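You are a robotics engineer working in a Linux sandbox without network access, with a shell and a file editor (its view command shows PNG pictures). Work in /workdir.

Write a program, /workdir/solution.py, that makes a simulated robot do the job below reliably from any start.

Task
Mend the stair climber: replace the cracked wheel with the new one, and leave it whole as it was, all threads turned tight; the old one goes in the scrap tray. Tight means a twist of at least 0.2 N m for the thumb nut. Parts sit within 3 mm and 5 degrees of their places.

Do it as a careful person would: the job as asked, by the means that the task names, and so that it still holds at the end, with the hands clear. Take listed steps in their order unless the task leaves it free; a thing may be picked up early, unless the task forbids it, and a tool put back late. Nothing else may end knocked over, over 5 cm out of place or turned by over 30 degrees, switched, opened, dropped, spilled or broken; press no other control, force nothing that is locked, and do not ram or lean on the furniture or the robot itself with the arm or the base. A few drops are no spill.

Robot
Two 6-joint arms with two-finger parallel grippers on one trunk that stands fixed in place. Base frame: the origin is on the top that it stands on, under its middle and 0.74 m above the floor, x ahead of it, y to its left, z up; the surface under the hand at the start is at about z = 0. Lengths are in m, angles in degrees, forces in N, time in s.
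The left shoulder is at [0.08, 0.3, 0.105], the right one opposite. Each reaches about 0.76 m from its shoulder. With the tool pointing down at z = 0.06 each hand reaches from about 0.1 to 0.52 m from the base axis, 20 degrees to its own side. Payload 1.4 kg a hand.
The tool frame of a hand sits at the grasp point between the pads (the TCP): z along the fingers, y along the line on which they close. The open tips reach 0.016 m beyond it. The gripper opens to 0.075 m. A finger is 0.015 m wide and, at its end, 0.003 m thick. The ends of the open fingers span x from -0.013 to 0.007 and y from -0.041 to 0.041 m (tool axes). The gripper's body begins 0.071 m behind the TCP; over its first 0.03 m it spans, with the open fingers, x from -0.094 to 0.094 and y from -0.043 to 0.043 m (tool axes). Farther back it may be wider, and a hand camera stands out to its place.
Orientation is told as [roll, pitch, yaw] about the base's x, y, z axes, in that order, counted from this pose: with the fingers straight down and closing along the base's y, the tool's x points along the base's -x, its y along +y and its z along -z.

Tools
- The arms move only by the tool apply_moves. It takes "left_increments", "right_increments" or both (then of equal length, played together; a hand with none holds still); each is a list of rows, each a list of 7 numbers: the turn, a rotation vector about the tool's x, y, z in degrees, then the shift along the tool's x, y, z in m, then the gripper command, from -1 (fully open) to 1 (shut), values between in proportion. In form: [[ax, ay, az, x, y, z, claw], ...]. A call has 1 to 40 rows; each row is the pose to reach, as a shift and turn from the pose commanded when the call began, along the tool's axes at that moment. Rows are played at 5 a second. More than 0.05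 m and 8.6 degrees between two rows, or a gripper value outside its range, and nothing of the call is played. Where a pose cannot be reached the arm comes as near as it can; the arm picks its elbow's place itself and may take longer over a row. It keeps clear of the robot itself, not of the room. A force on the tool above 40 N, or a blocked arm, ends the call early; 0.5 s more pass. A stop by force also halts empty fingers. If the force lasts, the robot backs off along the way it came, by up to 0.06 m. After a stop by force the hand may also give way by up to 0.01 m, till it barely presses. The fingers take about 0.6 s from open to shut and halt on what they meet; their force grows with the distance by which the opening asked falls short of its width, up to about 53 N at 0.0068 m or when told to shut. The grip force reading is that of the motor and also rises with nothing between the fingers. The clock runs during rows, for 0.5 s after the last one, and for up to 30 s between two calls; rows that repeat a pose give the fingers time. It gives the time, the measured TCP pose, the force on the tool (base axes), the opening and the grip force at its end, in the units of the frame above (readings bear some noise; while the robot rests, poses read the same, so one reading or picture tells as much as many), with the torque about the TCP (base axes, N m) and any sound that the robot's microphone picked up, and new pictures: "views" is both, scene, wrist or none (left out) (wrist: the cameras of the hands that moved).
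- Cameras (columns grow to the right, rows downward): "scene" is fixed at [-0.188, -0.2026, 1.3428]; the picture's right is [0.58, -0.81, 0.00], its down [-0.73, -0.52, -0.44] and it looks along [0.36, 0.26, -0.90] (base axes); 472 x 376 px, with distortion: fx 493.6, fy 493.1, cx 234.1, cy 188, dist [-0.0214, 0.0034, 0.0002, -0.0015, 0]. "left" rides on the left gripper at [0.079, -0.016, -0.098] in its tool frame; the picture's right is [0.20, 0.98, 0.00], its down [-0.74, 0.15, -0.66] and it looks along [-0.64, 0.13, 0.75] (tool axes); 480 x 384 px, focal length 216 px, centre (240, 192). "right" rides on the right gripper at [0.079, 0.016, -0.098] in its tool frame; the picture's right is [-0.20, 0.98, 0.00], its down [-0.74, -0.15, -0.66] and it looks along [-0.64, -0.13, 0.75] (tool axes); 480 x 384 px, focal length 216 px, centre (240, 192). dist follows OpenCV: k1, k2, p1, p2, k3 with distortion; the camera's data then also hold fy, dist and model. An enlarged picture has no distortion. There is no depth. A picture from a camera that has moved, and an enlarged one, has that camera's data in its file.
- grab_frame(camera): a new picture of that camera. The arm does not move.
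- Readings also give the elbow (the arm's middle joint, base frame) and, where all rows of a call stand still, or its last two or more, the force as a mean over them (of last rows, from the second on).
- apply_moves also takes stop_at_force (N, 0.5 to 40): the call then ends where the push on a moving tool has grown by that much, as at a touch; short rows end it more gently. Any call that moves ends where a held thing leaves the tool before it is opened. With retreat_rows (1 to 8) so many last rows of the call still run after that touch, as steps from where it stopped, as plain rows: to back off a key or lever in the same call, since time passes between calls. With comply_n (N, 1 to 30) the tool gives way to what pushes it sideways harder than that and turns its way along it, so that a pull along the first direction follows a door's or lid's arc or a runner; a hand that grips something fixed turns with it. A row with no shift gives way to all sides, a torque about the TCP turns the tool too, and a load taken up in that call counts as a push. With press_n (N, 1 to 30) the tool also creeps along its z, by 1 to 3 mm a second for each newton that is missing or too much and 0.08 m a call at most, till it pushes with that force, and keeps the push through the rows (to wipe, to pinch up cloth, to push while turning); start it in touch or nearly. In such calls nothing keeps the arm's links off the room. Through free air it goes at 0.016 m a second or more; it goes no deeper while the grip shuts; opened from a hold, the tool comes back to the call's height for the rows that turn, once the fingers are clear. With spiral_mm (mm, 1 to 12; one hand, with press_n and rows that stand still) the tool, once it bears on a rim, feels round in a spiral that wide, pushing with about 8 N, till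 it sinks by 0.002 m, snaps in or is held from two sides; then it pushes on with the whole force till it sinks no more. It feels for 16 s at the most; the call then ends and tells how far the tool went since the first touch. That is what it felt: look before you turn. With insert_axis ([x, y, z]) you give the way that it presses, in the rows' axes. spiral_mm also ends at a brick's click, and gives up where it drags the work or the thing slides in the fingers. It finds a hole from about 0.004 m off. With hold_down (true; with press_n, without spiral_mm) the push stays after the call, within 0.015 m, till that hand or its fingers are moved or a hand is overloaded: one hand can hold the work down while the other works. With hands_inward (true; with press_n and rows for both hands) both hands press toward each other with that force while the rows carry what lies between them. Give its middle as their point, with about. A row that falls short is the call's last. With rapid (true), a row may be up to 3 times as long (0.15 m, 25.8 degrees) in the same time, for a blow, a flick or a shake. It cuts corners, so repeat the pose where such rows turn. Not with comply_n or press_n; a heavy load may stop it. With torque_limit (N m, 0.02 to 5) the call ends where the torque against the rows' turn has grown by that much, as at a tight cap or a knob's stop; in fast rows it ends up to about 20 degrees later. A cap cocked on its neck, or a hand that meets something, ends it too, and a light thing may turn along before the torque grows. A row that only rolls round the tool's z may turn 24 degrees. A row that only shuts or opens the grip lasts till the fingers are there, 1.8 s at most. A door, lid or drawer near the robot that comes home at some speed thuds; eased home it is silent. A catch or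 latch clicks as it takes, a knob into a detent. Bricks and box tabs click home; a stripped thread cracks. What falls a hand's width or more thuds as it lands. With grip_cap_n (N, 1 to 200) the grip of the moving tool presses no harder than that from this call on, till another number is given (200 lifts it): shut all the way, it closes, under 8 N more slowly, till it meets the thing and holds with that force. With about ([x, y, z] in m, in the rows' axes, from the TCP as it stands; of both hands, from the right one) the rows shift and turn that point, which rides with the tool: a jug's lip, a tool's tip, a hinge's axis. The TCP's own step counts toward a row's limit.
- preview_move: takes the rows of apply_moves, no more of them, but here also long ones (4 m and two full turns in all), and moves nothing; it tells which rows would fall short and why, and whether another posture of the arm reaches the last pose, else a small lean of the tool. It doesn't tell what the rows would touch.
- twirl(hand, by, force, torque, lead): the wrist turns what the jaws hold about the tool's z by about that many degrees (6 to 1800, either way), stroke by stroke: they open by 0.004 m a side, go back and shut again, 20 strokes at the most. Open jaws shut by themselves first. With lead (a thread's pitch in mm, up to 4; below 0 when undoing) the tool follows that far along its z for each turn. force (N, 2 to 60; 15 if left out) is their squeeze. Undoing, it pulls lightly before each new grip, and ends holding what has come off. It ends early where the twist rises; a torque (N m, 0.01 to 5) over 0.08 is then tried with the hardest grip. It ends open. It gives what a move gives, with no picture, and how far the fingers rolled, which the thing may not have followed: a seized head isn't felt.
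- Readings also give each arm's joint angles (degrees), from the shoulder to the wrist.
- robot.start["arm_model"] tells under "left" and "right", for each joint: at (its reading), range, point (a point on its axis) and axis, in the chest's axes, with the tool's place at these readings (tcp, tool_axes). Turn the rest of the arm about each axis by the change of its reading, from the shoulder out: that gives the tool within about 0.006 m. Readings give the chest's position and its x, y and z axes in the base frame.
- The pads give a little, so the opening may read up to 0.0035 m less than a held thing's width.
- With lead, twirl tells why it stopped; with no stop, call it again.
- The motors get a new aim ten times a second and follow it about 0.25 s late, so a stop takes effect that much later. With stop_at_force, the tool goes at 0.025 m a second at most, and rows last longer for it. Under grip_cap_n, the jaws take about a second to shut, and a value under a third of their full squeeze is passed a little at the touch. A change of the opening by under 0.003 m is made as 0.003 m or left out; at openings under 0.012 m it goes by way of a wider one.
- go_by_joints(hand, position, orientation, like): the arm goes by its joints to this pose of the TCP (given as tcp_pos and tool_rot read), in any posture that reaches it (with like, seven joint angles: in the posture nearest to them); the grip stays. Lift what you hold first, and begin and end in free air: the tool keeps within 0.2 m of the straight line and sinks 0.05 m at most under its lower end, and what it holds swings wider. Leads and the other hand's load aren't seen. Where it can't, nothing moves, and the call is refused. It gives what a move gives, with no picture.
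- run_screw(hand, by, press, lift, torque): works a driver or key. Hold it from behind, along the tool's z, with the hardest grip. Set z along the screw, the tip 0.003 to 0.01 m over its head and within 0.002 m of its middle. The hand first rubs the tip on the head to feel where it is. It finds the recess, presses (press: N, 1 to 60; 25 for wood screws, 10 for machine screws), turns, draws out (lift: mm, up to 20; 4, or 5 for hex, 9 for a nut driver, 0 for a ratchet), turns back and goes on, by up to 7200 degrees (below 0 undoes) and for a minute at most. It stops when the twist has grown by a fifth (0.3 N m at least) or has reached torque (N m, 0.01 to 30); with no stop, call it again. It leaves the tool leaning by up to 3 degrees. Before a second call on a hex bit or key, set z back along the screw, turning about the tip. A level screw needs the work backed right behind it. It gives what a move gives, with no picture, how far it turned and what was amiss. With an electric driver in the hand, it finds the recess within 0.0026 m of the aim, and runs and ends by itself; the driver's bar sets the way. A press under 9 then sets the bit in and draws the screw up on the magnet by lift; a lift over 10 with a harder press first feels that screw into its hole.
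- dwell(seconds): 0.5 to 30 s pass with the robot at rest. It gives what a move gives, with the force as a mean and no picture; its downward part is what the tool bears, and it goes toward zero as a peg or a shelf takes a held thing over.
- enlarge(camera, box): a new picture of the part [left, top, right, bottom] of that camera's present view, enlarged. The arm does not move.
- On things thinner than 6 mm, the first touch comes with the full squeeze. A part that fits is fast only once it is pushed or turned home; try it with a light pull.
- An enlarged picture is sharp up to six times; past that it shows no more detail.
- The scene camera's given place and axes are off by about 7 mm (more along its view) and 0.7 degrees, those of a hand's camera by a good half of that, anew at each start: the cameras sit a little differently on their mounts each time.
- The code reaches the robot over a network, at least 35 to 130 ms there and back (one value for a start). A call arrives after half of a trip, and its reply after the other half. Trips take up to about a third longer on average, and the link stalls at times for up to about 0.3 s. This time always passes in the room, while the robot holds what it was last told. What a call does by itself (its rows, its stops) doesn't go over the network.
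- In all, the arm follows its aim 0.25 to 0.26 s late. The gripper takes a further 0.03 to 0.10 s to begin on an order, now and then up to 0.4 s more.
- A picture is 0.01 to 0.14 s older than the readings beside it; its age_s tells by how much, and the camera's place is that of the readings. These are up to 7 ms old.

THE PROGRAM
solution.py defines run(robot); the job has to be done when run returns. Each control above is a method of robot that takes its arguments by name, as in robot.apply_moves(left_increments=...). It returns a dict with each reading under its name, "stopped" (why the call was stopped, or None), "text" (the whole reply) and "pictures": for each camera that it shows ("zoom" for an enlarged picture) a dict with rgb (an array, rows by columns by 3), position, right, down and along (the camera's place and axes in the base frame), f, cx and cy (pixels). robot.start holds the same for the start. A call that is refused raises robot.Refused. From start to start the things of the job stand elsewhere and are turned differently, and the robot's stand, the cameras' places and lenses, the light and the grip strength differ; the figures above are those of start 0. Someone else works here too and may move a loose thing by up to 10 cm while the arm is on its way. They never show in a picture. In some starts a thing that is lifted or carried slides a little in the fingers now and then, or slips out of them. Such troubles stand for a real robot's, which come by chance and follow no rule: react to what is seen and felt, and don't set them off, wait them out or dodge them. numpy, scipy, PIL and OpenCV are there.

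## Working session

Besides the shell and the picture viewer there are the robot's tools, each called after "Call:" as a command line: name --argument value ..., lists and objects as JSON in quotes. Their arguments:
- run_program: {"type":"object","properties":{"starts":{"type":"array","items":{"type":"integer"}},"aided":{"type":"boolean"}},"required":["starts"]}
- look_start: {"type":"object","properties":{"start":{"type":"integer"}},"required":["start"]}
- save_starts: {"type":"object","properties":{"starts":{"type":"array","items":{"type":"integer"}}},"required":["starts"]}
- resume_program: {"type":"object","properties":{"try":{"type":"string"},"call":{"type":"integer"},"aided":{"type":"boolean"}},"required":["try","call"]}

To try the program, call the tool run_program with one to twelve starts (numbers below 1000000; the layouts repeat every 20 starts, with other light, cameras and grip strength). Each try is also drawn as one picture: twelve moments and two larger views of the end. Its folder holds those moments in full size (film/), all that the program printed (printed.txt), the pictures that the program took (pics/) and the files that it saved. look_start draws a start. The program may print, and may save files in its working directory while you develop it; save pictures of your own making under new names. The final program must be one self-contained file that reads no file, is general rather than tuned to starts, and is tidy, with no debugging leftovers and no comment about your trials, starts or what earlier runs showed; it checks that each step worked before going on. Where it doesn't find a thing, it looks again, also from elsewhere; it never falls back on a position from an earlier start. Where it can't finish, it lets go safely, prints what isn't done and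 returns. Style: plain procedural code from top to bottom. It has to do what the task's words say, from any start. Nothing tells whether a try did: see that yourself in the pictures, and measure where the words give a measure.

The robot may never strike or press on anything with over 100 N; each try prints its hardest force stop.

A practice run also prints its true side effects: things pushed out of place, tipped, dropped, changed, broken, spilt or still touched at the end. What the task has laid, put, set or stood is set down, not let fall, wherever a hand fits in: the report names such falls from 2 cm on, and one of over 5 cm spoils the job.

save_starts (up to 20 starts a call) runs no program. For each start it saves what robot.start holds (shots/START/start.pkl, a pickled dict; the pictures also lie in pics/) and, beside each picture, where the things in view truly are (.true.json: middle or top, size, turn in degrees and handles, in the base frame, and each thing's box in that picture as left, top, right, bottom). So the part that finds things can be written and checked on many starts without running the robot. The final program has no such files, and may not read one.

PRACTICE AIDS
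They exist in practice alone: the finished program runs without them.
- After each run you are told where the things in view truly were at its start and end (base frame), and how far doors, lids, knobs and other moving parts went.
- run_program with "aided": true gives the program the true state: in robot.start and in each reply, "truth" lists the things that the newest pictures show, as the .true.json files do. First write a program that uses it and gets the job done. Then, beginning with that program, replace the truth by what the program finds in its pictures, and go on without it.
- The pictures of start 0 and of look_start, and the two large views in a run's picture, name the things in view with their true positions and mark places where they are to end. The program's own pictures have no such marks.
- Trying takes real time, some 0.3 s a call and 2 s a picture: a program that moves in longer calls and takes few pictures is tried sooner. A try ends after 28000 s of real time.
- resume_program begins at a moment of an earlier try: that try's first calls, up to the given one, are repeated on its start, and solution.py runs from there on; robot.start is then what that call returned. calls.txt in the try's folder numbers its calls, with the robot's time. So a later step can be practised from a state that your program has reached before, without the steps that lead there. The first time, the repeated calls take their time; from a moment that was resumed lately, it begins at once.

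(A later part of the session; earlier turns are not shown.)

Call:
run_program --starts '[0,13,1,6,8,11]' --aided true

```text
start 0: the program ran to its end; ended at 432 s after 199 calls; force stops 1, the hardest at 40 N; side effects: none; picture: runs/020_start0/film.png
truly, at the start (base frame, m): wheel middle [0.15, 0.097, 0.02], turned 31.0 degrees; wheel middle [0.389, 0.21, 0.045], turned -90.0 degrees; wheel middle [0.308, 0.257, 0.045], turned -90.0 degrees; star plate middle [0.348, 0.21, 0.08], turned -90.0 degrees; thumb nut middle [0.389, 0.21, 0.078], turned -90.0 degrees; thumb nut middle [0.308, 0.257, 0.078], turned -90.0 degrees; thumb nut middle [0.308, 0.163, 0.078], turned -90.0 degrees; cracked wheel middle [0.308, 0.163, 0.045], turned -90.0 degrees; scrap tray top [0.33, -0.125, 0.004], turned -90.0 degrees; stock carton middle [0.475, -0.355, 0.025], turned -89.0 degrees; stock carton middle [0.285, -0.355, 0.025], turned -91.0 degrees; scrap tray middle [0.33, -0.125, 0.018], turned -90.0 degrees; stock carton middle [0.665, -0.355, 0.025], turned -91.0 degrees; leaflet middle [0.645, 0.123, 0.133], turned -91.0 degrees
truly, at the end (base frame, m): wheel middle [0.15, 0.097, 0.02], turned 31.0 degrees; wheel middle [0.389, 0.21, 0.045], turned -90.0 degrees; wheel middle [0.308, 0.257, 0.045], turned -90.0 degrees; star plate middle [0.371, 0.42, 0.014], turned -48.0 degrees; thumb nut middle [0.261, 0.074, 0.008], turned -105.0 degrees; thumb nut middle [0.24, 0.148, 0.008], turned -171.0 degrees; thumb nut middle [0.339, 0.047, 0.008], turned -94.0 degrees; cracked wheel middle [0.209, -0.005, 0.02], turned -127.0 degrees; scrap tray top [0.342, -0.134, 0.004], turned -90.0 degrees; stock carton middle [0.475, -0.355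, 0.025], turned -89.0 degrees; stock carton middle [0.285, -0.355, 0.025], turned -91.0 degrees; scrap tray middle [0.342, -0.134, 0.018], turned -90.0 degrees; stock carton middle [0.665, -0.355, 0.025], turned -91.0 degrees; leaflet middle [0.645, 0.123, 0.133], turned -91.0 degrees
   | tcp [271.68 -54.7  121.39] yaw -59.0 lean 3.9 w 22.9 F [-3.0, 4.6, -4.0] Mz 0.03 TRUE [('cracked wheel', (0.298, -0.049, 0.094), -118.0, 4)]
[185 t608]       fit 1.00 [ 2.39 -8.45 -6.96] [0.1  0.47 3.94]
[185 t608]   see scrap tray True | tcp [271.68 -54.7  121.39] yaw -59.0 lean 3.9 w 22.9 F [-3.0, 4.6, -4.0] Mz 0.03 
[185 t608] >> set_down 
[186 t609]       fit 0.77 [-0.06  0.13  0.09] [ 0.17 -0.02  0.01]
[186 t609]   see_grasp  True g [ 0.17  0.36 48.95] tilt [-0.18 -0.2 ] | tcp [271.68 -54.7  121.39] yaw -59.0 lean 3.9 w 22.9 F [-3.0, 4.6, -4.0] Mz 0.03 
   [187 apply_moves] left joints allow a turn about the tool's z of: [0.0, -30.0] | stops so far: 1, the hardest at 40 N | stopped in row 24 (left hand): the force on the tool passed its limit at 40 N (the readings are from after the stop); the commanded pose is now the measured one
Stopped: the hand ran into something
[187 t620] >> stand_down 
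[187 t620] >> park 
[188 t630]   travel   | tcp [180.1  -14.49  97.98] yaw -67.4 lean 1.2 w 22.9 F [0.4, -1.7, 0.2] Mz 0.03 TRUE [('cracked wheel', (0.205, -0.005, 0.068), -126.0, 1), ('scrap tray', (0.342, -0.134, 0.018), -90.0, 0)]
[189 t631]   spot_is_bare  True | tcp [180.1  -14.49  97.98] yaw -67.4 lean 1.2 w 22.9 F [0.4, -1.7, 0.2] Mz 0.03 
[189 t631] >> set_down 
[190 t632]       fit 0.85 [-0.02 -0.01  0.01] [-0.06  0.06  0.  ]
[190 t632]   see_grasp  True g [ 0.17  0.33 48.94] tilt [-0.15 -0.12] | tcp [180.1  -14.49  97.98] yaw -67.4 lean 1.2 w 22.9 F [0.4, -1.7, 0.2] Mz 0.03 TRUE [('cracked wheel', (0.206, -0.005, 0.068), -126.0, 1)]
[191 t635]   travel   | tcp [182.88 -15.49  67.37] yaw -68.4 lean 0.6 w 22.9 F [1.2, -0.5, 1.5] Mz -0.05 TRUE [('cracked wheel', (0.209, -0.006, 0.038), -127.0, 0)]
[192 t639]   lower  5.89 | tcp [184.26 -13.45  49.83] yaw -68.2 lean 0.8 w 22.9 F [-1.0, -0.5, 1.7] Mz 0.0 TRUE [('cracked wheel', (0.209, -0.005, 0.021), -127.0, 0)]
[194 t642]   let_go   | tcp [183.1  -14.23  50.93] yaw -68.3 lean 0.8 w 40.9 F [1.0, -2.3, -0.1] Mz -0.03 TRUE [('cracked wheel', (0.209, -0.005, 0.02), -127.0, 0)]
[195 t642]       fit 0.89 [-0.42 -0.22 -0.61] [-0.25  0.02  0.  ]
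[195 t642]   see cracked wheel True | tcp [183.1  -14.23  50.93] yaw -68.3 lean 0.8 w 40.9 F [1.0, -2.3, -0.1] Mz -0.03 
[197 t645] >> retire 
[199 t650]   travel   | tcp [384.22 292.75 136.71] yaw -0.2 lean 5.1 w 46.9 F [-4.9, -0.6, -1.2] Mz -0.03 
Not done: the cracked wheel isn't in the tray; the new wheel isn't on; the plate isn't back on; not all nuts are tight

start 13: the program ran to its end; ended at 225 s after 101 calls; force stops 0; side effects: none; picture: runs/020_start13/film.png
truly, at the start (base frame, m): wheel middle [0.396, -0.007, 0.02], turned -1.0 degrees; wheel middle [0.268, 0.07, 0.045], turned -45.0 degrees; wheel middle [0.178, 0.046, 0.045], turned -45.0 degrees; star plate middle [0.239, 0.041, 0.08], turned -45.0 degrees; thumb nut middle [0.268, 0.07, 0.078], turned -45.0 degrees; thumb nut middle [0.178, 0.046, 0.078], turned -45.0 degrees; thumb nut middle [0.244, -0.02, 0.078], turned -45.0 degrees; cracked wheel middle [0.244, -0.02, 0.045], turned -45.0 degrees; scrap tray top [0.463, -0.209, 0.004], turned -45.0 degrees; scrap tray middle [0.463, -0.209, 0.018], turned -45.0 degrees; stock carton middle [0.594, -0.403, 0.025], turned -46.0 degrees; stock carton middle [0.064, 0.665, 0.025], turned -44.0 degrees; stock carton middle [-0.071, 0.53, 0.025], turned -46.0 degrees; stock carton middle [0.728, -0.269, 0.025], turned -44.0 degrees; leaflet middle [0.487, 0.179, 0.133], turned -52.0 degrees
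truly, at the end (base frame, m): wheel middle [0.396, -0.007, 0.02], turned -1.0 degrees; wheel middle [0.268, 0.07, 0.045], turned -45.0 degrees; wheel middle [0.178, 0.046, 0.045], turned -45.0 degrees; star plate middle [0.239, 0.041, 0.08], turned -45.0 degrees; thumb nut middle [0.104, 0.107, 0.008], turned -77.0 degrees; thumb nut middle [0.141, 0.153, 0.008], turned -88.0 degrees; thumb nut middle [0.244, -0.02, 0.078], turned -45.0 degrees; cracked wheel middle [0.244, -0.02, 0.045], turned -45.0 degrees; scrap tray top [0.463, -0.209, 0.004], turned -45.0 degrees; scrap tray middle [0.463, -0.209, 0.018], turned -45.0 degrees; stock carton middle [0.594, -0.403, 0.025], turned -46.0 degrees; leaflet middle [0.487, 0.179, 0.133], turned -52.0 degrees; stock carton middle [0.728, -0.269, 0.025], turned -44.0 degrees
umb nut', (0.178, 0.045, 0.091), 22.0, 0)]
[87 t335]       fit 0.94 [ 0.23  0.22 -0.57] [ 0.38  0.07 14.6 ]
[87 t335]   see_grasp  True g [-0.26 -0.04 20.57] tilt [ 0.06 -0.13] | tcp [190.04  46.01 112.52] yaw 52.3 lean 0.2 w 24.7 F [0.7, 0.7, -2.0] Mz 0.04 TRUE [('thumb nut', (0.177, 0.047, 0.1), 22.0, 0)]
[87 t335] >> park 
[88 t343]   travel   | tcp [154.42 150.23  70.1 ] yaw -57.3 lean 0.2 w 24.7 F [1.2, 0.2, 1.3] Mz 0.04 TRUE [('thumb nut', (0.142, 0.151, 0.057), -87.0, 0)]
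[89 t344]   spot_is_bare  True | tcp [154.42 150.23  70.1 ] yaw -57.3 lean 0.2 w 24.7 F [1.2, 0.2, 1.3] Mz 0.04 
[89 t344] >> set_down 
[90 t344]       fit 1.00 [ 0.07 -0.04 -0.09] [ 0.11 -0.15  0.08]
[90 t344]   see_grasp  True g [-0.33 -0.01 20.65] tilt [ 0.05 -0.32] | tcp [154.42 150.23  70.1 ] yaw -57.3 lean 0.2 w 24.7 F [1.2, 0.2, 1.3] Mz 0.04 
[91 t347]   travel   | tcp [154.18 151.08  35.74] yaw -57.9 lean 0.3 w 24.7 F [0.6, -1.6, 0.7] Mz -0.01 TRUE [('thumb nut', (0.141, 0.152, 0.023), -88.0, 0)]
[92 t350]   lower  4.88 | tcp [153.79 152.36  20.53] yaw -57.9 lean 0.3 w 24.7 F [-0.1, 0.1, 10.9] Mz 0.05 TRUE [('thumb nut', (0.141, 0.153, 0.008), -88.0, 0)]
[94 t353]   let_go   | tcp [153.9  152.77  20.93] yaw -57.9 lean 0.3 w 42.6 F [-0.7, 1.0, -0.3] Mz 0.01 
[95 t353]       fit 0.97 [-0.02  0.1   0.18] [-0.07 -0.3   0.11]
[95 t353]   see nut True | tcp [153.9  152.77  20.93] yaw -57.9 lean 0.3 w 42.6 F [-0.7, 1.0, -0.3] Mz 0.01 
[96 t355] CHECKPOINT 96 call 96
[96 t355] >> undo nut
[97 t360]   travel   | tcp [256.01 -22.3  118.22] yaw -156.1 lean 0.9 w 42.6 F [1.3, -2.1, 0.9] Mz 0.07 
[98 t361]       fit 0.94 [ 0.22  1.18 -0.93] [ 0.03 -0.13 -0.05]
[98 t361]   align  True off [-0.02  0.74 -1.18 -1.97  1.2   0.01] | tcp [256.1  -23.4  119.15] yaw -156.0 lean 0.9 w 42.6 F [1.3, -2.1, 0.9] Mz 0.07 
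[98 t361]   see nut True | tcp [256.1  -23.4  119.15] yaw -156.0 lean 0.9 w 42.6 F [1.3, -2.1, 0.9] Mz 0.07 
[100 t364]       fit 0.93 [ 1.06  0.34 -0.26] [0.05 0.12 0.38]
[100 t364]   align  True off [ 0.26  0.5  -0.9  -2.1   1.29 -0.09] | tcp [256.32 -23.78  92.67] yaw -157.0 lean 0.5 w 42.6 F [-0.3, -0.9, 2.2] Mz 0.03 
[100 t364]   see nut True | tcp [256.32 -23.78  92.67] yaw -157.0 lean 0.5 w 42.6 F [-0.3, -0.9, 2.2] Mz 0.03 
Stopped: a place is out of the arm's reach
[100 t364] >> stand_down 
[101 t365] >> retire 
The left hand couldn't be taken away: a place is out of the arm's reach
Not done: the cracked wheel isn't in the tray; the new wheel isn't on; not all nuts are tight

start 1: the program ran to its end; ended at 526 s after 261 calls; force stops 0; side effects: none; picture: runs/020_start1/film.png
truly, at the start (base frame, m): wheel middle [0.197, -0.24, 0.02], turned -98.0 degrees; wheel middle [0.339, -0.09, 0.045], turned -90.0 degrees; wheel middle [0.258, -0.043, 0.045], turned -90.0 degrees; star plate middle [0.298, -0.09, 0.08], turned -90.0 degrees; thumb nut middle [0.339, -0.09, 0.078], turned -90.0 degrees; thumb nut middle [0.258, -0.043, 0.078], turned -90.0 degrees; thumb nut middle [0.258, -0.137, 0.078], turned -90.0 degrees; cracked wheel middle [0.258, -0.137, 0.045], turned -90.0 degrees; scrap tray top [0.28, -0.425, 0.004], turned -90.0 degrees; stock carton middle [0.425, 0.475, 0.025], turned -91.0 degrees; scrap tray middle [0.28, -0.425, 0.018], turned -90.0 degrees; stock carton middle [0.235, 0.475, 0.025], turned -89.0 degrees; stock carton middle [0.615, 0.475, 0.025], turned -89.0 degrees; leaflet middle [0.57, -0.043, 0.133], turned -96.0 degrees; stock carton middle [0.425, -0.655, 0.025], turned -89.0 degrees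; stock carton middle [0.235, -0.655, 0.025], turned -91.0 degrees
truly, at the end (base frame, m): wheel middle [0.197, -0.24, 0.02], turned -98.0 degrees; wheel middle [0.339, -0.09, 0.045], turned -90.0 degrees; wheel middle [0.258, -0.043, 0.045], turned -90.0 degrees; star plate middle [0.151, 0.066, 0.014], turned -56.0 degrees; thumb nut middle [0.153, -0.103, 0.008], turned -65.0 degrees; thumb nut middle [0.322, -0.26, 0.008], turned -100.0 degrees; thumb nut middle [0.268, -0.285, 0.008], turned 142.0 degrees; cracked wheel middle [0.278, -0.426, 0.024], turned -159.0 degrees; scrap tray top [0.28, -0.425, 0.004], turned -90.0 degrees; stock carton middle [0.425, 0.475, 0.025], turned -91.0 degrees; scrap tray middle [0.28, -0.425, 0.018], turned -90.0 degrees; stock carton middle [0.235, 0.475, 0.025], turned -89.0 degrees; stock carton middle [0.615, 0.475, 0.025], turned -89.0 degrees; leaflet middle [0.57, -0.043, 0.133], turned -96.0 degrees; stock carton middle [0.425, -0.655, 0.025], turned -89.0 degrees; stock carton middle [0.235, -0.655, 0.025], turned -91.0 degrees
ight joints allow a turn about the tool's z of: [130.0, 0.0]
[240 t674]       fit 0.87 [0.04 0.74 0.03] [-0.04  0.41 -0.  ]
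[240 t674]   see new wheel True | tcp [ 200.11 -236.04   51.24] yaw 24.3 lean 0.1 w 40.6 F [1.3, -1.4, 1.6] Mz 0.01 
[240 t674]   straddle new wheel False | tcp [ 200.11 -236.04   51.24] yaw 24.3 lean 0.1 w 40.6 F [1.3, -1.4, 1.6] Mz 0.01 
[241 t675]   travel   | tcp [ 199.12 -236.18   69.2 ] yaw 24.6 lean 0.2 w 40.6 F [0.3, 0.2, 1.1] Mz -0.05 
[242 t676]       fit 0.93 [-0.29 -0.4   0.35] [-0.1   0.51  0.  ]
[242 t676]   see new wheel True | tcp [ 199.12 -236.18   69.2 ] yaw 24.6 lean 0.2 w 40.6 F [0.3, 0.2, 1.1] Mz -0.05 
   [243 apply_moves] right hand out of reach, approached as far as the arm can: row 5 (row 5: the arm would meet the robot's body; short by 0.003 m and 0.0 degrees) | right joints allow a turn about the tool's z of: [130.0, 0.0]
[244 t678]       fit 0.85 [ 0.14  0.24 -0.22] [-0.17  0.52 -0.  ]
[244 t678]   see new wheel True | tcp [ 199.07 -235.95   55.22] yaw 24.6 lean 0.2 w 40.6 F [1.0, -1.5, 0.9] Mz -0.01 
[249 t687]   settle   | tcp [ 199.01 -235.27   63.61] yaw 25.1 lean 0.0 w 40.6 F [0.7, -1.7, 1.7] Mz 0.03 
   [250 apply_moves] right hand out of reach, approached as far as the arm can: row 4 (row 4: the arm would meet the robot's body; short by 0.005 m and 0.0 degrees) | right joints allow a turn about the tool's z of: [130.0, 0.0]
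[251 t689]       fit 0.85 [ 0.21 -0.36  0.07] [-0.05  0.36 -0.  ]
[251 t689]   see new wheel True | tcp [ 199.56 -235.35   54.03] yaw 25.0 lean 0.1 w 40.6 F [0.1, 0.7, 1.0] Mz 0.02 
[256 t697]   settle   | tcp [ 200.84 -235.07   64.73] yaw 24.8 lean 0.2 w 40.6 F [0.2, -1.2, 1.6] Mz 0.03 
   [257 apply_moves] right hand out of reach, approached as far as the arm can: row 4 (row 4: the arm would meet the robot's body; short by 0.005 m and 0.0 degrees) | right joints allow a turn about the tool's z of: [130.0, 0.0]
[258 t699]       fit 0.89 [-0.24  0.08 -0.09] [-0.04  0.43  0.  ]
[258 t699]   see new wheel True | tcp [ 200.08 -235.75   55.43] yaw 24.8 lean 0.2 w 40.6 F [1.4, 0.0, 1.6] Mz 0.0 
[258 t699]   straddle new wheel False | tcp [ 200.08 -235.75   55.43] yaw 24.8 lean 0.2 w 40.6 F [1.4, 0.0, 1.6] Mz 0.0 
Stopped: the new wheel can't be gripped
[258 t699] >> stand_down 
[259 t699] >> retire 
[261 t703]   travel   | tcp [ 400.23 -287.02  163.93] yaw 0.0 lean 4.5 w 46.7 F [-3.8, 0.3, -3.1] Mz 0.05 
Not done: the new wheel isn't on; the plate isn't back on; not all nuts are tight

start 6: the program ran to its end; ended at 526 s after 290 calls; force stops 0; side effects: none; picture: runs/020_start6/film.png
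truly, at the start (base frame, m): wheel middle [0.181, -0.243, 0.02], turned 170.0 degrees; wheel middle [0.389, -0.09, 0.045], turned -90.0 degrees; wheel middle [0.308, -0.043, 0.045], turned -90.0 degrees; star plate middle [0.348, -0.09, 0.08], turned -90.0 degrees; thumb nut middle [0.389, -0.09, 0.078], turned -90.0 degrees; thumb nut middle [0.308, -0.043, 0.078], turned -90.0 degrees; thumb nut middle [0.308, -0.137, 0.078], turned -90.0 degrees; cracked wheel middle [0.308, -0.137, 0.045], turned -90.0 degrees; scrap tray top [0.33, -0.425, 0.004], turned -90.0 degrees; scrap tray middle [0.33, -0.425, 0.018], turned -90.0 degrees; stock carton middle [0.475, 0.475, 0.025], turned -91.0 degrees; stock carton middle [0.285, 0.475, 0.025], turned -89.0 degrees; leaflet middle [0.585, 0.048, 0.133], turned -78.0 degrees; stock carton middle [0.665, 0.475, 0.025], turned -89.0 degrees; stock carton middle [0.475, -0.655, 0.025], turned -89.0 degrees; stock carton middle [0.285, -0.655, 0.025], turned -91.0 degrees
truly, at the end (base frame, m): wheel middle [0.181, -0.243, 0.02], turned 170.0 degrees; wheel middle [0.389, -0.09, 0.045], turned -90.0 degrees; wheel middle [0.308, -0.043, 0.045], turned -90.0 degrees; star plate middle [0.176, 0.024, 0.014], turned -63.0 degrees; thumb nut middle [0.205, -0.111, 0.008], turned -128.0 degrees; thumb nut middle [0.285, -0.249, 0.008], turned -102.0 degrees; thumb nut middle [0.377, -0.262, 0.008], turned -86.0 degrees; cracked wheel middle [0.328, -0.424, 0.024], turned -149.0 degrees; scrap tray top [0.33, -0.425, 0.004], turned -90.0 degrees; stock carton middle [0.475, 0.475, 0.025], turned -91.0 degrees; stock carton middle [0.285, 0.475, 0.025], turned -89.0 degrees; scrap tray middle [0.33, -0.425, 0.018],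 turned -90.0 degrees; leaflet middle [0.585, 0.048, 0.133], turned -78.0 degrees; stock carton middle [0.665, 0.475, 0.025], turned -89.0 degrees; stock carton middle [0.285, -0.655, 0.025], turned -91.0 degrees
: the arm would meet the robot's body; short by 0.003 m and 1.0 degrees) | right joints allow a turn about the tool's z of: [120.0, 0.0]
[278 t732]   settle   | tcp [ 178.47 -247.76   76.2 ] yaw 23.6 lean 1.6 w 40.8 F [-0.4, -0.5, 1.4] Mz 0.05 
   [279 apply_moves] right hand out of reach, approached as far as the arm can: row 1 (row 1: the arm would meet the robot's body; short by 0.005 m and 1.0 degrees) | right joints allow a turn about the tool's z of: [120.0, 0.0]
[280 t734]       fit 0.81 [-0.22 -0.57  0.26] [-0.5   0.47  0.  ]
[280 t734]   see new wheel True | tcp [ 178.37 -247.85   75.81] yaw 23.6 lean 1.6 w 40.8 F [-0.2, 0.8, 1.5] Mz 0.02 
   [283 apply_moves] right hand out of reach, approached as far as the arm can: row 6 (row 6: the arm would meet the robot's body; short by 0.006 m and 1.0 degrees) | right joints allow a turn about the tool's z of: [120.0, 0.0]
   [284 apply_moves] right hand out of reach, approached as far as the arm can: row 5 (row 5: the arm would meet the robot's body; short by 0.004 m and 0.0 degrees) | right joints allow a turn about the tool's z of: [120.0, 0.0]
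   [285 apply_moves] right hand out of reach, approached as far as the arm can: row 5 (row 5: the arm would meet the robot's body; short by 0.005 m and 1.0 degrees) | right joints allow a turn about the tool's z of: [120.0, 0.0]
[285 t742]   settle   | tcp [ 175.94 -249.78   75.23] yaw 23.4 lean 2.6 w 40.8 F [0.4, 0.2, 1.5] Mz 0.02 
   [286 apply_moves] right hand out of reach, approached as far as the arm can: row 1 (row 1: the arm would meet the robot's body; short by 0.006 m and 1.0 degrees) | right joints allow a turn about the tool's z of: [120.0, 0.0]
[287 t744]       fit 0.84 [ 0.03 -0.23  0.18] [-0.57  0.5   0.  ]
[287 t744]   see new wheel True | tcp [ 175.55 -249.67   74.93] yaw 23.5 lean 2.6 w 40.8 F [0.5, -0.5, 1.5] Mz 0.01 
[287 t744]   straddle new wheel False | tcp [ 175.55 -249.67   74.93] yaw 23.5 lean 2.6 w 40.8 F [0.5, -0.5, 1.5] Mz 0.01 
Stopped: the new wheel can't be gripped
[287 t744] >> stand_down 
[288 t745] >> retire 
   [290 apply_moves] right hand out of reach, approached as far as the arm can: row 1 (row 1: joint 4 at its end (1 is at the shoulder); short by 0.019 m and 2.0 degrees) | right joints allow a turn about the tool's z of: [30.0, -20.0]
[290 t747]   travel   | tcp [ 168.55 -257.63  137.22] yaw 23.3 lean 4.9 w 46.8 F [-1.3, 0.4, -1.5] Mz -0.05 
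Not done: the new wheel isn't on; the plate isn't back on; not all nuts are tight

start 8: the program ran to its end; ended at 981 s after 505 calls; force stops 0; side effects: none; picture: runs/020_start8/film.png
truly, at the start (base frame, m): wheel middle [0.406, -0.274, 0.02], turned 144.0 degrees; wheel middle [0.389, -0.09, 0.045], turned -90.0 degrees; wheel middle [0.308, -0.043, 0.045], turned -90.0 degrees; star plate middle [0.348, -0.09, 0.08], turned -90.0 degrees; thumb nut middle [0.389, -0.09, 0.078], turned -90.0 degrees; thumb nut middle [0.308, -0.043, 0.078], turned -90.0 degrees; thumb nut middle [0.308, -0.137, 0.078], turned -90.0 degrees; cracked wheel middle [0.308, -0.137, 0.045], turned -90.0 degrees; scrap tray top [0.33, -0.425, 0.004], turned -90.0 degrees; scrap tray middle [0.33, -0.425, 0.018], turned -90.0 degrees; stock carton middle [0.475, 0.475, 0.025], turned -91.0 degrees; stock carton middle [0.285, 0.475, 0.025], turned -89.0 degrees; leaflet middle [0.621, -0.126, 0.133], turned -93.0 degrees; stock carton middle [0.665, 0.475, 0.025], turned -89.0 degrees; stock carton middle [0.475, -0.655, 0.025], turned -89.0 degrees; stock carton middle [0.285, -0.655, 0.025], turned -91.0 degrees
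truly, at the end (base frame, m): wheel middle [0.308, -0.137, 0.045], turned 169.0 degrees; wheel middle [0.389, -0.09, 0.045], turned -90.0 degrees; wheel middle [0.308, -0.043, 0.045], turned -90.0 degrees; star plate middle [0.348, -0.09, 0.079], turned -90.0 degrees; thumb nut middle [0.389, -0.09, 0.078], turned 12.0 degrees; thumb nut middle [0.308, -0.043, 0.078], turned 23.0 degrees; thumb nut middle [0.308, -0.137, 0.078], turned 27.0 degrees; cracked wheel middle [0.328, -0.423, 0.024], turned -148.0 degrees; scrap tray top [0.33, -0.425, 0.004], turned -90.0 degrees; scrap tray middle [0.33, -0.425, 0.018], turned -90.0 degrees; stock carton middle [0.475, 0.475, 0.025], turned -91.0 degrees; stock carton middle [0.285, 0.475, 0.025], turned -89.0 degrees; leaflet middle [0.621, -0.126, 0.133], turned -93.0 degrees; stock carton middle [0.665, 0.475, 0.025], turned -89.0 degrees; stock carton middle [0.475, -0.655, 0.025], turned -89.0 degrees; stock carton middle [0.285, -0.655, 0.025], turned -91.0 degrees
 42.6 F [0.6, 2.7, 1.7] Mz -0.05 
[491 t1344]   swing   | tcp [ 314.68 -139.55   91.41] yaw -82.9 lean 0.5 w 24.2 F [1.3, 0.8, 1.2] Mz 0.05 
[492 t1347]   swing   | tcp [ 315.47 -141.03   91.43] yaw 148.2 lean 0.3 w 42.3 F [1.2, 2.1, 1.5] Mz -0.07 
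[493 t1347]       fit 0.77 [-0.24  0.11 -0.05] [-0.09  0.11 -0.03]
[493 t1347]   align  True off [ 0.28  0.08 -0.43 -0.92  1.77 -0.35] | tcp [ 315.56 -141.29   91.35] yaw 148.3 lean 0.2 w 42.3 F [1.2, 2.1, 1.5] Mz -0.07 
[494 t1348]       fit 0.92 [-0.12 -0.13 -0.05] [ 0.01 -0.01  0.  ]
[494 t1348]   nut_height nut -0.04 | tcp [ 315.56 -141.29   91.35] yaw 148.3 lean 0.2 w 42.3 F [1.2, 2.1, 1.5] Mz -0.07 
   [495 apply_moves] right joints allow a turn about the tool's z of: [140.0, -110.0] | stopped in row 20 (right hand): the torque grew by the amount asked; the commanded pose is now the measured one
[495 t1357]   swing  stopped in row 20 (right hand): the torque grew by the amount asked; the commanded pose is now the measured one | tcp [ 314.84 -140.2    91.09] yaw 45.0 lean 0.1 w 24.4 F [-0.2, 0.2, 0.3] Mz -0.12 TRUE [('star plate', (0.348, -0.09, 0.079), -90.0, 0), ('thumb nut', (0.308, -0.137, 0.078), 36.0, 0)]
[496 t1360]   swing   | tcp [ 315.31 -140.77   90.92] yaw 41.5 lean 0.2 w 24.4 F [-4.2, -2.2, 0.4] Mz 0.45 TRUE [('thumb nut', (0.308, -0.137, 0.078), 33.0, 0)]
[497 t1362]   swing   | tcp [ 314.99 -140.85   91.03] yaw 38.4 lean 0.1 w 24.4 F [-1.7, 1.0, 0.2] Mz 0.48 TRUE [('thumb nut', (0.308, -0.137, 0.078), 30.0, 0)]
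[498 t1364]   swing   | tcp [ 315.27 -141.2    91.09] yaw 35.7 lean 0.1 w 24.4 F [-0.4, 0.7, 0.2] Mz 0.53 TRUE [('thumb nut', (0.308, -0.137, 0.078), 28.0, 0)]
[498 t1364]   wring  True | tcp [ 315.27 -141.2    91.09] yaw 35.7 lean 0.1 w 24.4 F [-0.4, 0.7, 0.2] Mz 0.53 
[501 t1368]       fit 0.83 [-0.94 -0.3  -0.3 ] [-0.28 -0.07  0.3 ]
[501 t1368]   align  True off [ 0.04  0.15 -0.56 -0.95  1.5  -0.3 ] | tcp [ 316.29 -141.09   91.22] yaw 36.6 lean 0.3 w 42.5 F [0.5, -0.1, 0.1] Mz -0.02 
[502 t1369]       fit 0.88 [ 0.03 -0.03  0.06] [0. 0. 0.]
[502 t1369]   nut_height nut 0.06 | tcp [ 316.29 -141.09   91.22] yaw 36.6 lean 0.3 w 42.5 F [0.5, -0.1, 0.1] Mz -0.02 
[503 t1370]   tighten nut True | tcp [ 314.35 -143.08  113.76] yaw 37.6 lean 0.8 w 42.5 F [0.0, 0.5, -1.0] Mz -0.04 
[503 t1370] >> retire 
[505 t1372]   travel   | tcp [ 411.54 -298.95  155.34] yaw 1.7 lean 3.6 w 42.5 F [-5.6, 0.5, -2.3] Mz 0.02 TRUE [('thumb nut', (0.308, -0.137, 0.078), 27.0, 0)]
The stair climber is mended.

start 11: the program ran to its end; ended at 624 s after 315 calls; force stops 0; side effects: none; picture: runs/020_start11/film.png
truly, at the start (base frame, m): wheel middle [0.399, -0.298, 0.02], turned 66.0 degrees; wheel middle [0.389, -0.14, 0.045], turned -90.0 degrees; wheel middle [0.308, -0.093, 0.045], turned -90.0 degrees; star plate middle [0.348, -0.14, 0.08], turned -90.0 degrees; thumb nut middle [0.389, -0.14, 0.078], turned -90.0 degrees; thumb nut middle [0.308, -0.093, 0.078], turned -90.0 degrees; thumb nut middle [0.308, -0.187, 0.078], turned -90.0 degrees; cracked wheel middle [0.308, -0.187, 0.045], turned -90.0 degrees; scrap tray top [0.33, -0.475, 0.004], turned -90.0 degrees; stock carton middle [0.475, 0.425, 0.025], turned -91.0 degrees; stock carton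 middle [0.285, 0.425, 0.025], turned -89.0 degrees; scrap tray middle [0.33, -0.475, 0.018], turned -90.0 degrees; stock carton middle [0.665, 0.425, 0.025], turned -89.0 degrees; leaflet middle [0.633, -0.059, 0.133], turned -86.0 degrees; stock carton middle [0.475, -0.705, 0.025], turned -89.0 degrees; stock carton middle [0.285, -0.705, 0.025], turned -91.0 degrees
truly, at the end (base frame, m): wheel middle [0.308, -0.187, 0.045], turned 94.0 degrees; wheel middle [0.389, -0.14, 0.045], turned -90.0 degrees; wheel middle [0.308, -0.093, 0.045], turned -90.0 degrees; star plate middle [0.348, -0.14, 0.08], turned -90.0 degrees; thumb nut middle [0.389, -0.14, 0.078], turned 21.0 degrees; thumb nut middle [0.284, -0.283, 0.013], turned 178.0 degrees; thumb nut middle [0.214, -0.175, 0.008], turned 22.0 degrees; cracked wheel middle [0.328, -0.475, 0.024], turned -149.0 degrees; scrap tray top [0.33, -0.475, 0.004], turned -90.0 degrees; stock carton middle [0.475, 0.425, 0.025], turned -91.0 degrees; stock carton middle [0.285, 0.425, 0.025], turned -89.0 degrees; stock carton middle [0.665, 0.425, 0.025], turned -89.0 degrees; stock carton middle [0.285, -0.705, 0.025], turned -91.0 degrees; leaflet middle [0.633, -0.059, 0.133], turned -86.0 degrees; scrap tray middle [0.33, -0.475, 0.018], turned -90.0 degrees
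] [-0.25  0.02 -0.13]
[300 t902]   see nut True | tcp [ 286.3  -302.73   42.25] yaw 1.6 lean 0.4 w 42.5 F [-1.2, 0.3, 0.7] Mz 0.0 
[302 t905]       fit 0.31 [-1.21 16.74  1.46] [-1.12 -0.54  2.61]
[302 t905]   see nut False | tcp [ 289.15 -293.24   20.9 ] yaw 1.7 lean 1.0 w 42.5 F [0.0, -0.3, 1.0] Mz 0.04 TRUE [('thumb nut', (0.284, -0.283, 0.013), 178.0, 90)]
[302 t905]   straddle nut False | tcp [ 289.15 -293.24   20.9 ] yaw 1.7 lean 1.0 w 42.5 F [0.0, -0.3, 1.0] Mz 0.04 
[303 t907]   travel   | tcp [ 288.73 -297.15   42.33] yaw 1.7 lean 0.1 w 42.5 F [0.2, 0.7, 1.2] Mz -0.05 
[304 t908]       fit 0.36 [-0.89 13.97  0.72] [-0.96 -0.46 13.03]
[304 t908]   see nut False | tcp [ 288.73 -297.15   42.33] yaw 1.7 lean 0.1 w 42.5 F [0.2, 0.7, 1.2] Mz -0.05 
[304 t908] >> search nut
[307 t914]   travel   | tcp [ 209.79 -479.05   41.8 ] yaw -48.6 lean 0.4 w 42.5 F [-0.2, 0.7, 0.3] Mz 0.0 
[308 t915]       fit 0.00 [0. 0. 0.] [0. 0. 0.]
[308 t915]   see nut False | tcp [ 209.79 -479.05   41.8 ] yaw -48.6 lean 0.4 w 42.5 F [-0.2, 0.7, 0.3] Mz 0.0 
   [310 apply_moves] right hand out of reach, approached as far as the arm can: row 11 (row 11: the arm would meet the robot's body; short by 0.019 m and 7.0 degrees) | right joints allow a turn about the tool's z of: [0.0, -80.0]
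[310 t921]   travel   | tcp [ 152.38 -400.72   71.29] yaw -15.7 lean 0.4 w 42.5 F [1.0, -1.4, 1.5] Mz -0.06 
[311 t921]       fit 0.00 [0. 0. 0.] [0. 0. 0.]
[311 t921]   see nut False | tcp [ 152.38 -400.72   71.29] yaw -15.7 lean 0.4 w 42.5 F [1.0, -1.4, 1.5] Mz -0.06 
Stopped: a place is out of the arm's reach
[311 t921] >> stand_down 
[312 t922] >> retire 
   [313 apply_moves] right hand out of reach, approached as far as the arm can: row 14 (row 14: joint 1 at its end (1 is at the shoulder); short by 0.024 m and 6.0 degrees) | right joints allow a turn about the tool's z of: [0.0, -80.0]
   [314 apply_moves] right hand out of reach, approached as far as the arm can: row 1 (row 1: joint 1 at its end (1 is at the shoulder); short by 0.021 m and 7.0 degrees) | right joints allow a turn about the tool's z of: [0.0, -80.0]
   [315 apply_moves] right hand out of reach, approached as far as the arm can: row 11 (row 11: joint 4 at its end (1 is at the shoulder); short by 0.008 m and 2.0 degrees) | right joints allow a turn about the tool's z of: [20.0, -80.0]
[315 t929]   travel   | tcp [ -77.28 -589.41   76.41] yaw -77.4 lean 17.5 w 47.5 F [1.1, 4.9, -0.6] Mz -0.02 
Not done: not all nuts are tight
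```

```bash
cd /workdir && ls && wc -l src/*.py && cat src/a_head.py src/b_shapes.py
```

```text
__pycache__
ba.py
base.py
build.sh
cal.py
ed.py
exp
kin.py
mont.py
off.py
pics
plot.py
runs
sheet.py
shots
solution.py
src
start0
t.py
t2.py
tmp
  124 src/a_head.py
  169 src/b_shapes.py
  257 src/c_vision.py
  178 src/d_arm.py
  144 src/e_sense.py
  145 src/f_bench.py
  220 src/g_handle.py
  150 src/h_nuts.py
  128 src/i_job.py
  102 src/z_dev.py
 1617 total
"""Mend the stair climber: change its cracked wheel and close it up again.

Poses are 4 x 4 matrices. The arm's readings are off by millimetres and degrees, so the hand's
camera measures each part by fitting its outline, and the arm is steered by those measurements.
"""
import cv2
import numpy as np
from scipy.ndimage import distance_transform_edt, map_coordinates
from scipy.spatial.transform import Rotation

# The climber (m). Its frame lies on the bench under its middle, x toward the front axle.
# A part's frame lies in the middle of its foot.
AXLE_CIRCLE = 0.054
WHEEL_SEAT, PLATE_SEAT, NUT_SEAT, STUD_TOP = 0.025, 0.066, 0.071, 0.080
THREAD_PITCH, THREAD_LENGTH = 0.001, 0.006
TIGHT = 0.45  # N m beyond the wrist's own friction; the task asks for 0.2

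# The edges that the cameras see.
BOARD = {"back": -0.0649, "front": 0.0849, "side": 0.085, "top": 0.0182, "foot": 0.001}
STAR = {"corner": 0.0232, "side": 0.014, "end": 0.0138, "top": 0.0044, "foot": 0.0006,
        "hole": 0.0057, "boss": 0.0269, "lower": 0.0197}
WHEEL = {"rim": 0.02805, "rim height": 0.0305, "bore": 0.00575, "hub": 0.0396}
NUT = {"ring": 0.00546, "ring height": 0.0149, "radius": 0.01245, "lobe": 0.00036, "top": 0.0138, "foot": 0.0036}
TRAY = {"length": 0.16, "width": 0.12, "rim": 0.035, "floor": 0.004}

# For each kind of part: its size, its width where it is gripped, and the TCP's height over its foot.
KINDS = {"nut": {"radius": 0.014, "height": 0.015, "width": 0.0245, "grip": 0.020},
         "plate": {"radius": 0.068, "height": 0.027, "width": 0.029, "grip": 0.025},
         "wheel": {"radius": 0.038, "height": 0.040, "width": 0.023, "grip": 0.0475},
         "tray": {"radius": 0.1, "height": 0.035}}

# The hand and the arm.
TIP = 0.016  # the fingertips reach this far beyond the TCP
FULL_OPENING, FINGER_ROOM = 0.075, 0.018
JOINTS = [0, 1, 3, 4, 5, 6]  # of the seven joint readings, the ones that exist
LAG = np.array([0.4, 0.9, 0.8, 0.65, 0.6, 0.55])  # degrees by which friction holds each joint back
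DOWN = np.diag([-1.0, 1.0, -1.0])
UP = np.array([0.0, 0.0, 1.0])

# Picture channels; each outline names the one that is higher inside it than outside.
LIGHT, DARK, TEAL, WOOD, WARM, RED = range(6)


class Trouble(Exception):
    """A step can't be finished."""


class Slipped(Exception):
    """The held part has left the fingers."""


# ---------------------------------------------------------------- geometry

def pose(position=(0, 0, 0), rotation=None):
    T = np.eye(4)
    T[:3, 3] = position
    if rotation is not None:
        T[:3, :3] = rotation
    return T


def turn(vector):
    """Rotation matrix of a rotation vector in radians."""
    return cv2.Rodrigues(np.asarray(vector, float))[0]


def turn_vector(rotation):
    return Rotation.from_matrix(rotation).as_rotvec()


def level(position, yaw=0.0):
    return pose(position, turn(UP * np.radians(yaw)))


def toward(yaw):
    return np.array([np.cos(np.radians(yaw)), np.sin(np.radians(yaw)), 0.0])


def hand_down(position, yaw):
    return level(position, yaw) @ pose(rotation=DOWN)


def raised(T, height):
    return pose((0, 0, height)) @ T


def inverse(T):
    return pose(-T[:3, :3].T @ T[:3, 3], T[:3, :3].T)


def carry(T, points):
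    return np.asarray(points) @ T[:3, :3].T + T[:3, 3]


def difference(A, B):
    """Shift and turn, in base axes, that take pose B to pose A."""
    return np.r_[A[:3, 3] - B[:3, 3], turn_vector(A[:3, :3] @ B[:3, :3].T)]


def nudged(T, step):
    return pose(T[:3, 3] + step[:3], turn(step[3:]) @ T[:3, :3])


def spun(T, angle):
    return nudged(T, np.r_[0, 0, 0, UP * np.radians(angle)])


def heading(T):
    return np.degrees(np.arctan2(-T[0, 1], T[1, 1]))


def lean(T):
    return np.degrees(np.arccos(min(1.0, abs(T[2, 2]))))


def wrapped(angle, period=360.0):
    return (angle + period / 2) % period - period / 2


def distance(a, b):
    return float(np.hypot(a[0] - b[0], a[1] - b[1]))


AXLES = [toward(120 * k) * AXLE_CIRCLE for k in range(3)]
# ---------------------------------------------------------------- outlines of the parts
# An outline is an array with a row for each point: place, tangent, outward normal, channel.
# Solids are upright cylinders: x, y, radius, foot, top.

def circle(centre, radius, channel, count):
    angle = (np.arange(count) + 0.5) * 2 * np.pi / count
    out = np.c_[np.cos(angle), np.sin(angle), np.zeros(count)]
    return np.c_[centre + radius * out, np.cross(UP, out), out, np.full(count, channel)]


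def segment(a, b, channel, count, out=None):
    a, b = np.asarray(a, float), np.asarray(b, float)
    along = (b - a) / np.linalg.norm(b - a)
    out = np.cross(along, UP) if out is None else out
    share = (np.arange(count)[:, None] + 0.5) / count
    return np.c_[a + share * (b - a), np.tile(np.r_[along, out, channel], (count, 1))]


def placed(outline, T):
    R = T[:3, :3].T
    return np.c_[carry(T, outline[:, :3]), outline[:, 3:6] @ R, outline[:, 6:9] @ R, outline[:, 9]]


def with_walls(outline, eye, foot):
    """Where a wall faces the eye, the silhouette runs along its foot."""
    facing = ((eye - outline[:, :3]) * outline[:, 6:9]).sum(1) > 0
    outline = outline.copy()
    outline[facing, 2] = foot
    return outline


def in_sight(outline, eye, solids):
    """The points of an outline that no solid hides from the eye."""
    if not len(solids):
        return outline
    solids = np.asarray(solids)
    points, rays = outline[:, None, :3], (eye - outline[:, :3])[:, None]
    enter = np.clip((solids[:, 3] - points[..., 2]) / rays[..., 2], 0, 1)
    leave = np.clip((solids[:, 4] - points[..., 2]) / rays[..., 2], 0, 1)
    offset = solids[:, :2] - points[..., :2]
    share = (offset * rays[..., :2]).sum(-1) / ((rays[..., :2] ** 2).sum(-1) + 1e-12)
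    gap = np.linalg.norm(offset - np.clip(share, enter, leave)[..., None] * rays[..., :2], axis=-1)
    hidden = (gap < solids[:, 2]) & (solids[:, 4] > points[..., 2] + 0.0015)
    return outline[~hidden.any(1)]


def solids_of(kind, T):
    x, y, foot = T[:3, 3]
    if kind == "nut":
        return [[x, y, 0.0137, foot, foot + 0.015]]
    if kind == "wheel":
        return [[x, y, 0.039, foot + 0.003, foot + 0.028], [x, y, 0.013, foot, foot + 0.040]]
    if kind == "tray":
        return [[*point[:2], 0.008, foot, foot + TRAY["rim"]] for point in carry(T, tray_outline(UP)[:, :3])]
    arms = [[*carry(T, axle * t)[:2], 0.0235 - 0.009 * t, foot, foot + 0.005]
            for axle in AXLES for t in np.linspace(0.15, 1, 6)]
    return arms + [[x, y, 0.016, foot, foot + 0.027]]


def star_outline(top):
    corner, side = toward(-60) * STAR["corner"] + UP * top, np.array([AXLE_CIRCLE, -STAR["side"], top])
    mirror = np.array([1, -1, 1])
    end = circle(AXLES[0] + UP * top, STAR["end"], TEAL, 24)
    arm = np.vstack([segment(corner, side, TEAL, 12), end[end[:, 6] > 0.2],
                     segment(side * mirror, corner * mirror, TEAL, 12)])
    return np.vstack([placed(arm, level((0, 0, 0), 120 * k)) for k in range(3)])


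def plate_outline(eye):
    rim = in_sight(with_walls(star_outline(STAR["top"]), eye, STAR["foot"]), eye, [[0, 0, 0.016, 0, STAR["boss"]]])
    return np.vstack([rim, circle(UP * STAR["boss"], STAR["hole"], DARK, 20)])


def rim_outline(eye):
    return in_sight(circle(UP * WHEEL["rim height"], WHEEL["rim"], LIGHT, 48), eye, [[0, 0, 0.013, 0, WHEEL["hub"]]])


def wheel_outline(eye):
    return np.vstack([rim_outline(eye), circle(UP * WHEEL["hub"], WHEEL["bore"], DARK, 16)])


def ring_outline(eye):
    return circle(UP * NUT["ring height"], NUT["ring"], WARM, 24)


def nut_outline(eye):
    """The brass ring and the silhouette of the twelve lobes."""
    lobes = circle(UP * NUT["top"], 1.0, DARK, 96)
    angle = np.arctan2(lobes[:, 1], lobes[:, 0])[:, None]
    along, out = lobes[:, 3:6].copy(), lobes[:, 6:9].copy()
    slope = -12 * NUT["lobe"] * np.sin(12 * angle) / NUT["radius"]
    lobes[:, :2] *= NUT["radius"] + NUT["lobe"] * np.cos(12 * angle)
    lobes[:, 3:9] = np.c_[along + slope * out, out - slope * along]
    facing = out[:, :2] @ eye[:2] - NUT["radius"]
    lobes[facing > 0, 2] = NUT["foot"]
    return np.vstack([ring_outline(eye), lobes[abs(facing) > 0.45 * np.hypot(*eye[:2])]])


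def tray_outline(eye):
    x, y = TRAY["length"] / 2, TRAY["width"] / 2
    corners = np.array([(-x, -y, TRAY["rim"]), (x, -y, TRAY["rim"]), (x, y, TRAY["rim"]), (-x, y, TRAY["rim"])])
    return with_walls(np.vstack([segment(corners[k - 1], corners[k], RED, 24)[2:-2] for k in range(4)]), eye, 0.0)


LOOSE_OUTLINES = {"nut": nut_outline, "wheel": wheel_outline, "plate": plate_outline, "tray": tray_outline}
MOUNTED_OUTLINES = {"nut": ring_outline, "wheel": rim_outline, "plate": plate_outline}


def mounted(job):
    return [part for part in job["parts"] if part["place"] == "climber"]


def climber_solids(job, but=None):
    studs = [[*axle[:2], 0.005, 0.02, STUD_TOP] for axle in AXLES]
    return studs + [solid for part in mounted(job) if part is not but for solid in solids_of(part["kind"], part["seat"])]


def climber_outline(eye, job):
    """The outline of the board and of the parts that sit in their seats now."""
    corners = [(BOARD[end], side * BOARD["side"], BOARD["top"])
               for end, side in (("back", -1), ("front", -1), ("front", 1), ("back", 1))]
    base = with_walls(np.vstack([segment(corners[k - 1], corners[k], WOOD, 20) for k in range(4)]), eye, BOARD["foot"])
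    if job["plate"]["place"] != "climber":
        star = with_walls(star_outline(STAR["top"]), eye, STAR["foot"])
        base = np.vstack([base, placed(star, pose(UP * STAR["lower"]))])
    pieces = [in_sight(base, eye, climber_solids(job))]
    for part in mounted(job):
        if part["seated"]:
            own = MOUNTED_OUTLINES[part["kind"]](carry(inverse(part["seat"]), eye))
            pieces.append(in_sight(placed(own, part["seat"]), eye, climber_solids(job, but=part)))
    return np.vstack(pieces)


def finger_outline(opening):
    """The silhouette of the fingertips, in the tool's frame."""
    parts = []
    for side in (1, -1):
        def at(x, thick, z):
            return np.array([x, side * (opening / 2 + thick), z])
        outward = np.array([0.0, side, 0.0])
        parts += [segment(at(0.0057, 0.0031, 0.0143), at(0.0057, 0.0072, -0.008), DARK, 14, outward),
                  segment(at(0.0057, 0.0088, -0.0135), at(0.0057, 0.0135, -0.025), DARK, 8, outward),
                  segment(at(0.0057, 0.0012, 0.0167), at(0.0057, 0.0023, 0.0167), DARK, 5, UP),
                  segment(at(0.0045, 0, 0.016), at(-0.0042, 0, 0.016), DARK, 8, -outward)]
    return np.vstack(parts)


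def finger_hulls(opening):
    """Convex pieces that make up the fingers and their rail, in the tool's frame."""
    sections = [(0.017, -0.006, 0.003), (-0.010, -0.025, 0.008), (-0.054, -0.05, 0.026), (-0.08, -0.09, 0.03)]
    hulls = []
    for side in (1, -1):
        slices = [[(x, side * (opening / 2 + t), z) for x in (0.006, back) for t in (0, thick)]
                  for z, back, thick in sections]
        hulls += [np.array(a + b) for a, b in zip(slices, slices[1:])]
    hulls.append(np.array([(x, y, z) for x in (-0.09, -0.004) for y in (-0.06, 0.06) for z in (-0.058, -0.09)]))
    return hulls


def hull_of(solid):
    x, y, radius, foot, top = solid
    return np.vstack([circle(np.array([x, y, z]), radius * 1.04, 0, 12)[:, :3] for z in (foot, top)])


def hand_points(opening):
    """Points over the underside of the fingers, the gripper's body and the camera, in the tool's frame."""
    fingers = [hull[:4] + share * (hull[4:] - hull[:4]) for hull in finger_hulls(opening)[:-1] for share in (0, 0.5)]
    body = [(x, y, -0.058 if x < 0 else -0.071) for x in np.linspace(-0.094, 0.094, 9) for y in (-0.05, -0.02, 0.02, 0.05)]
    return np.vstack(fingers + [body])
```

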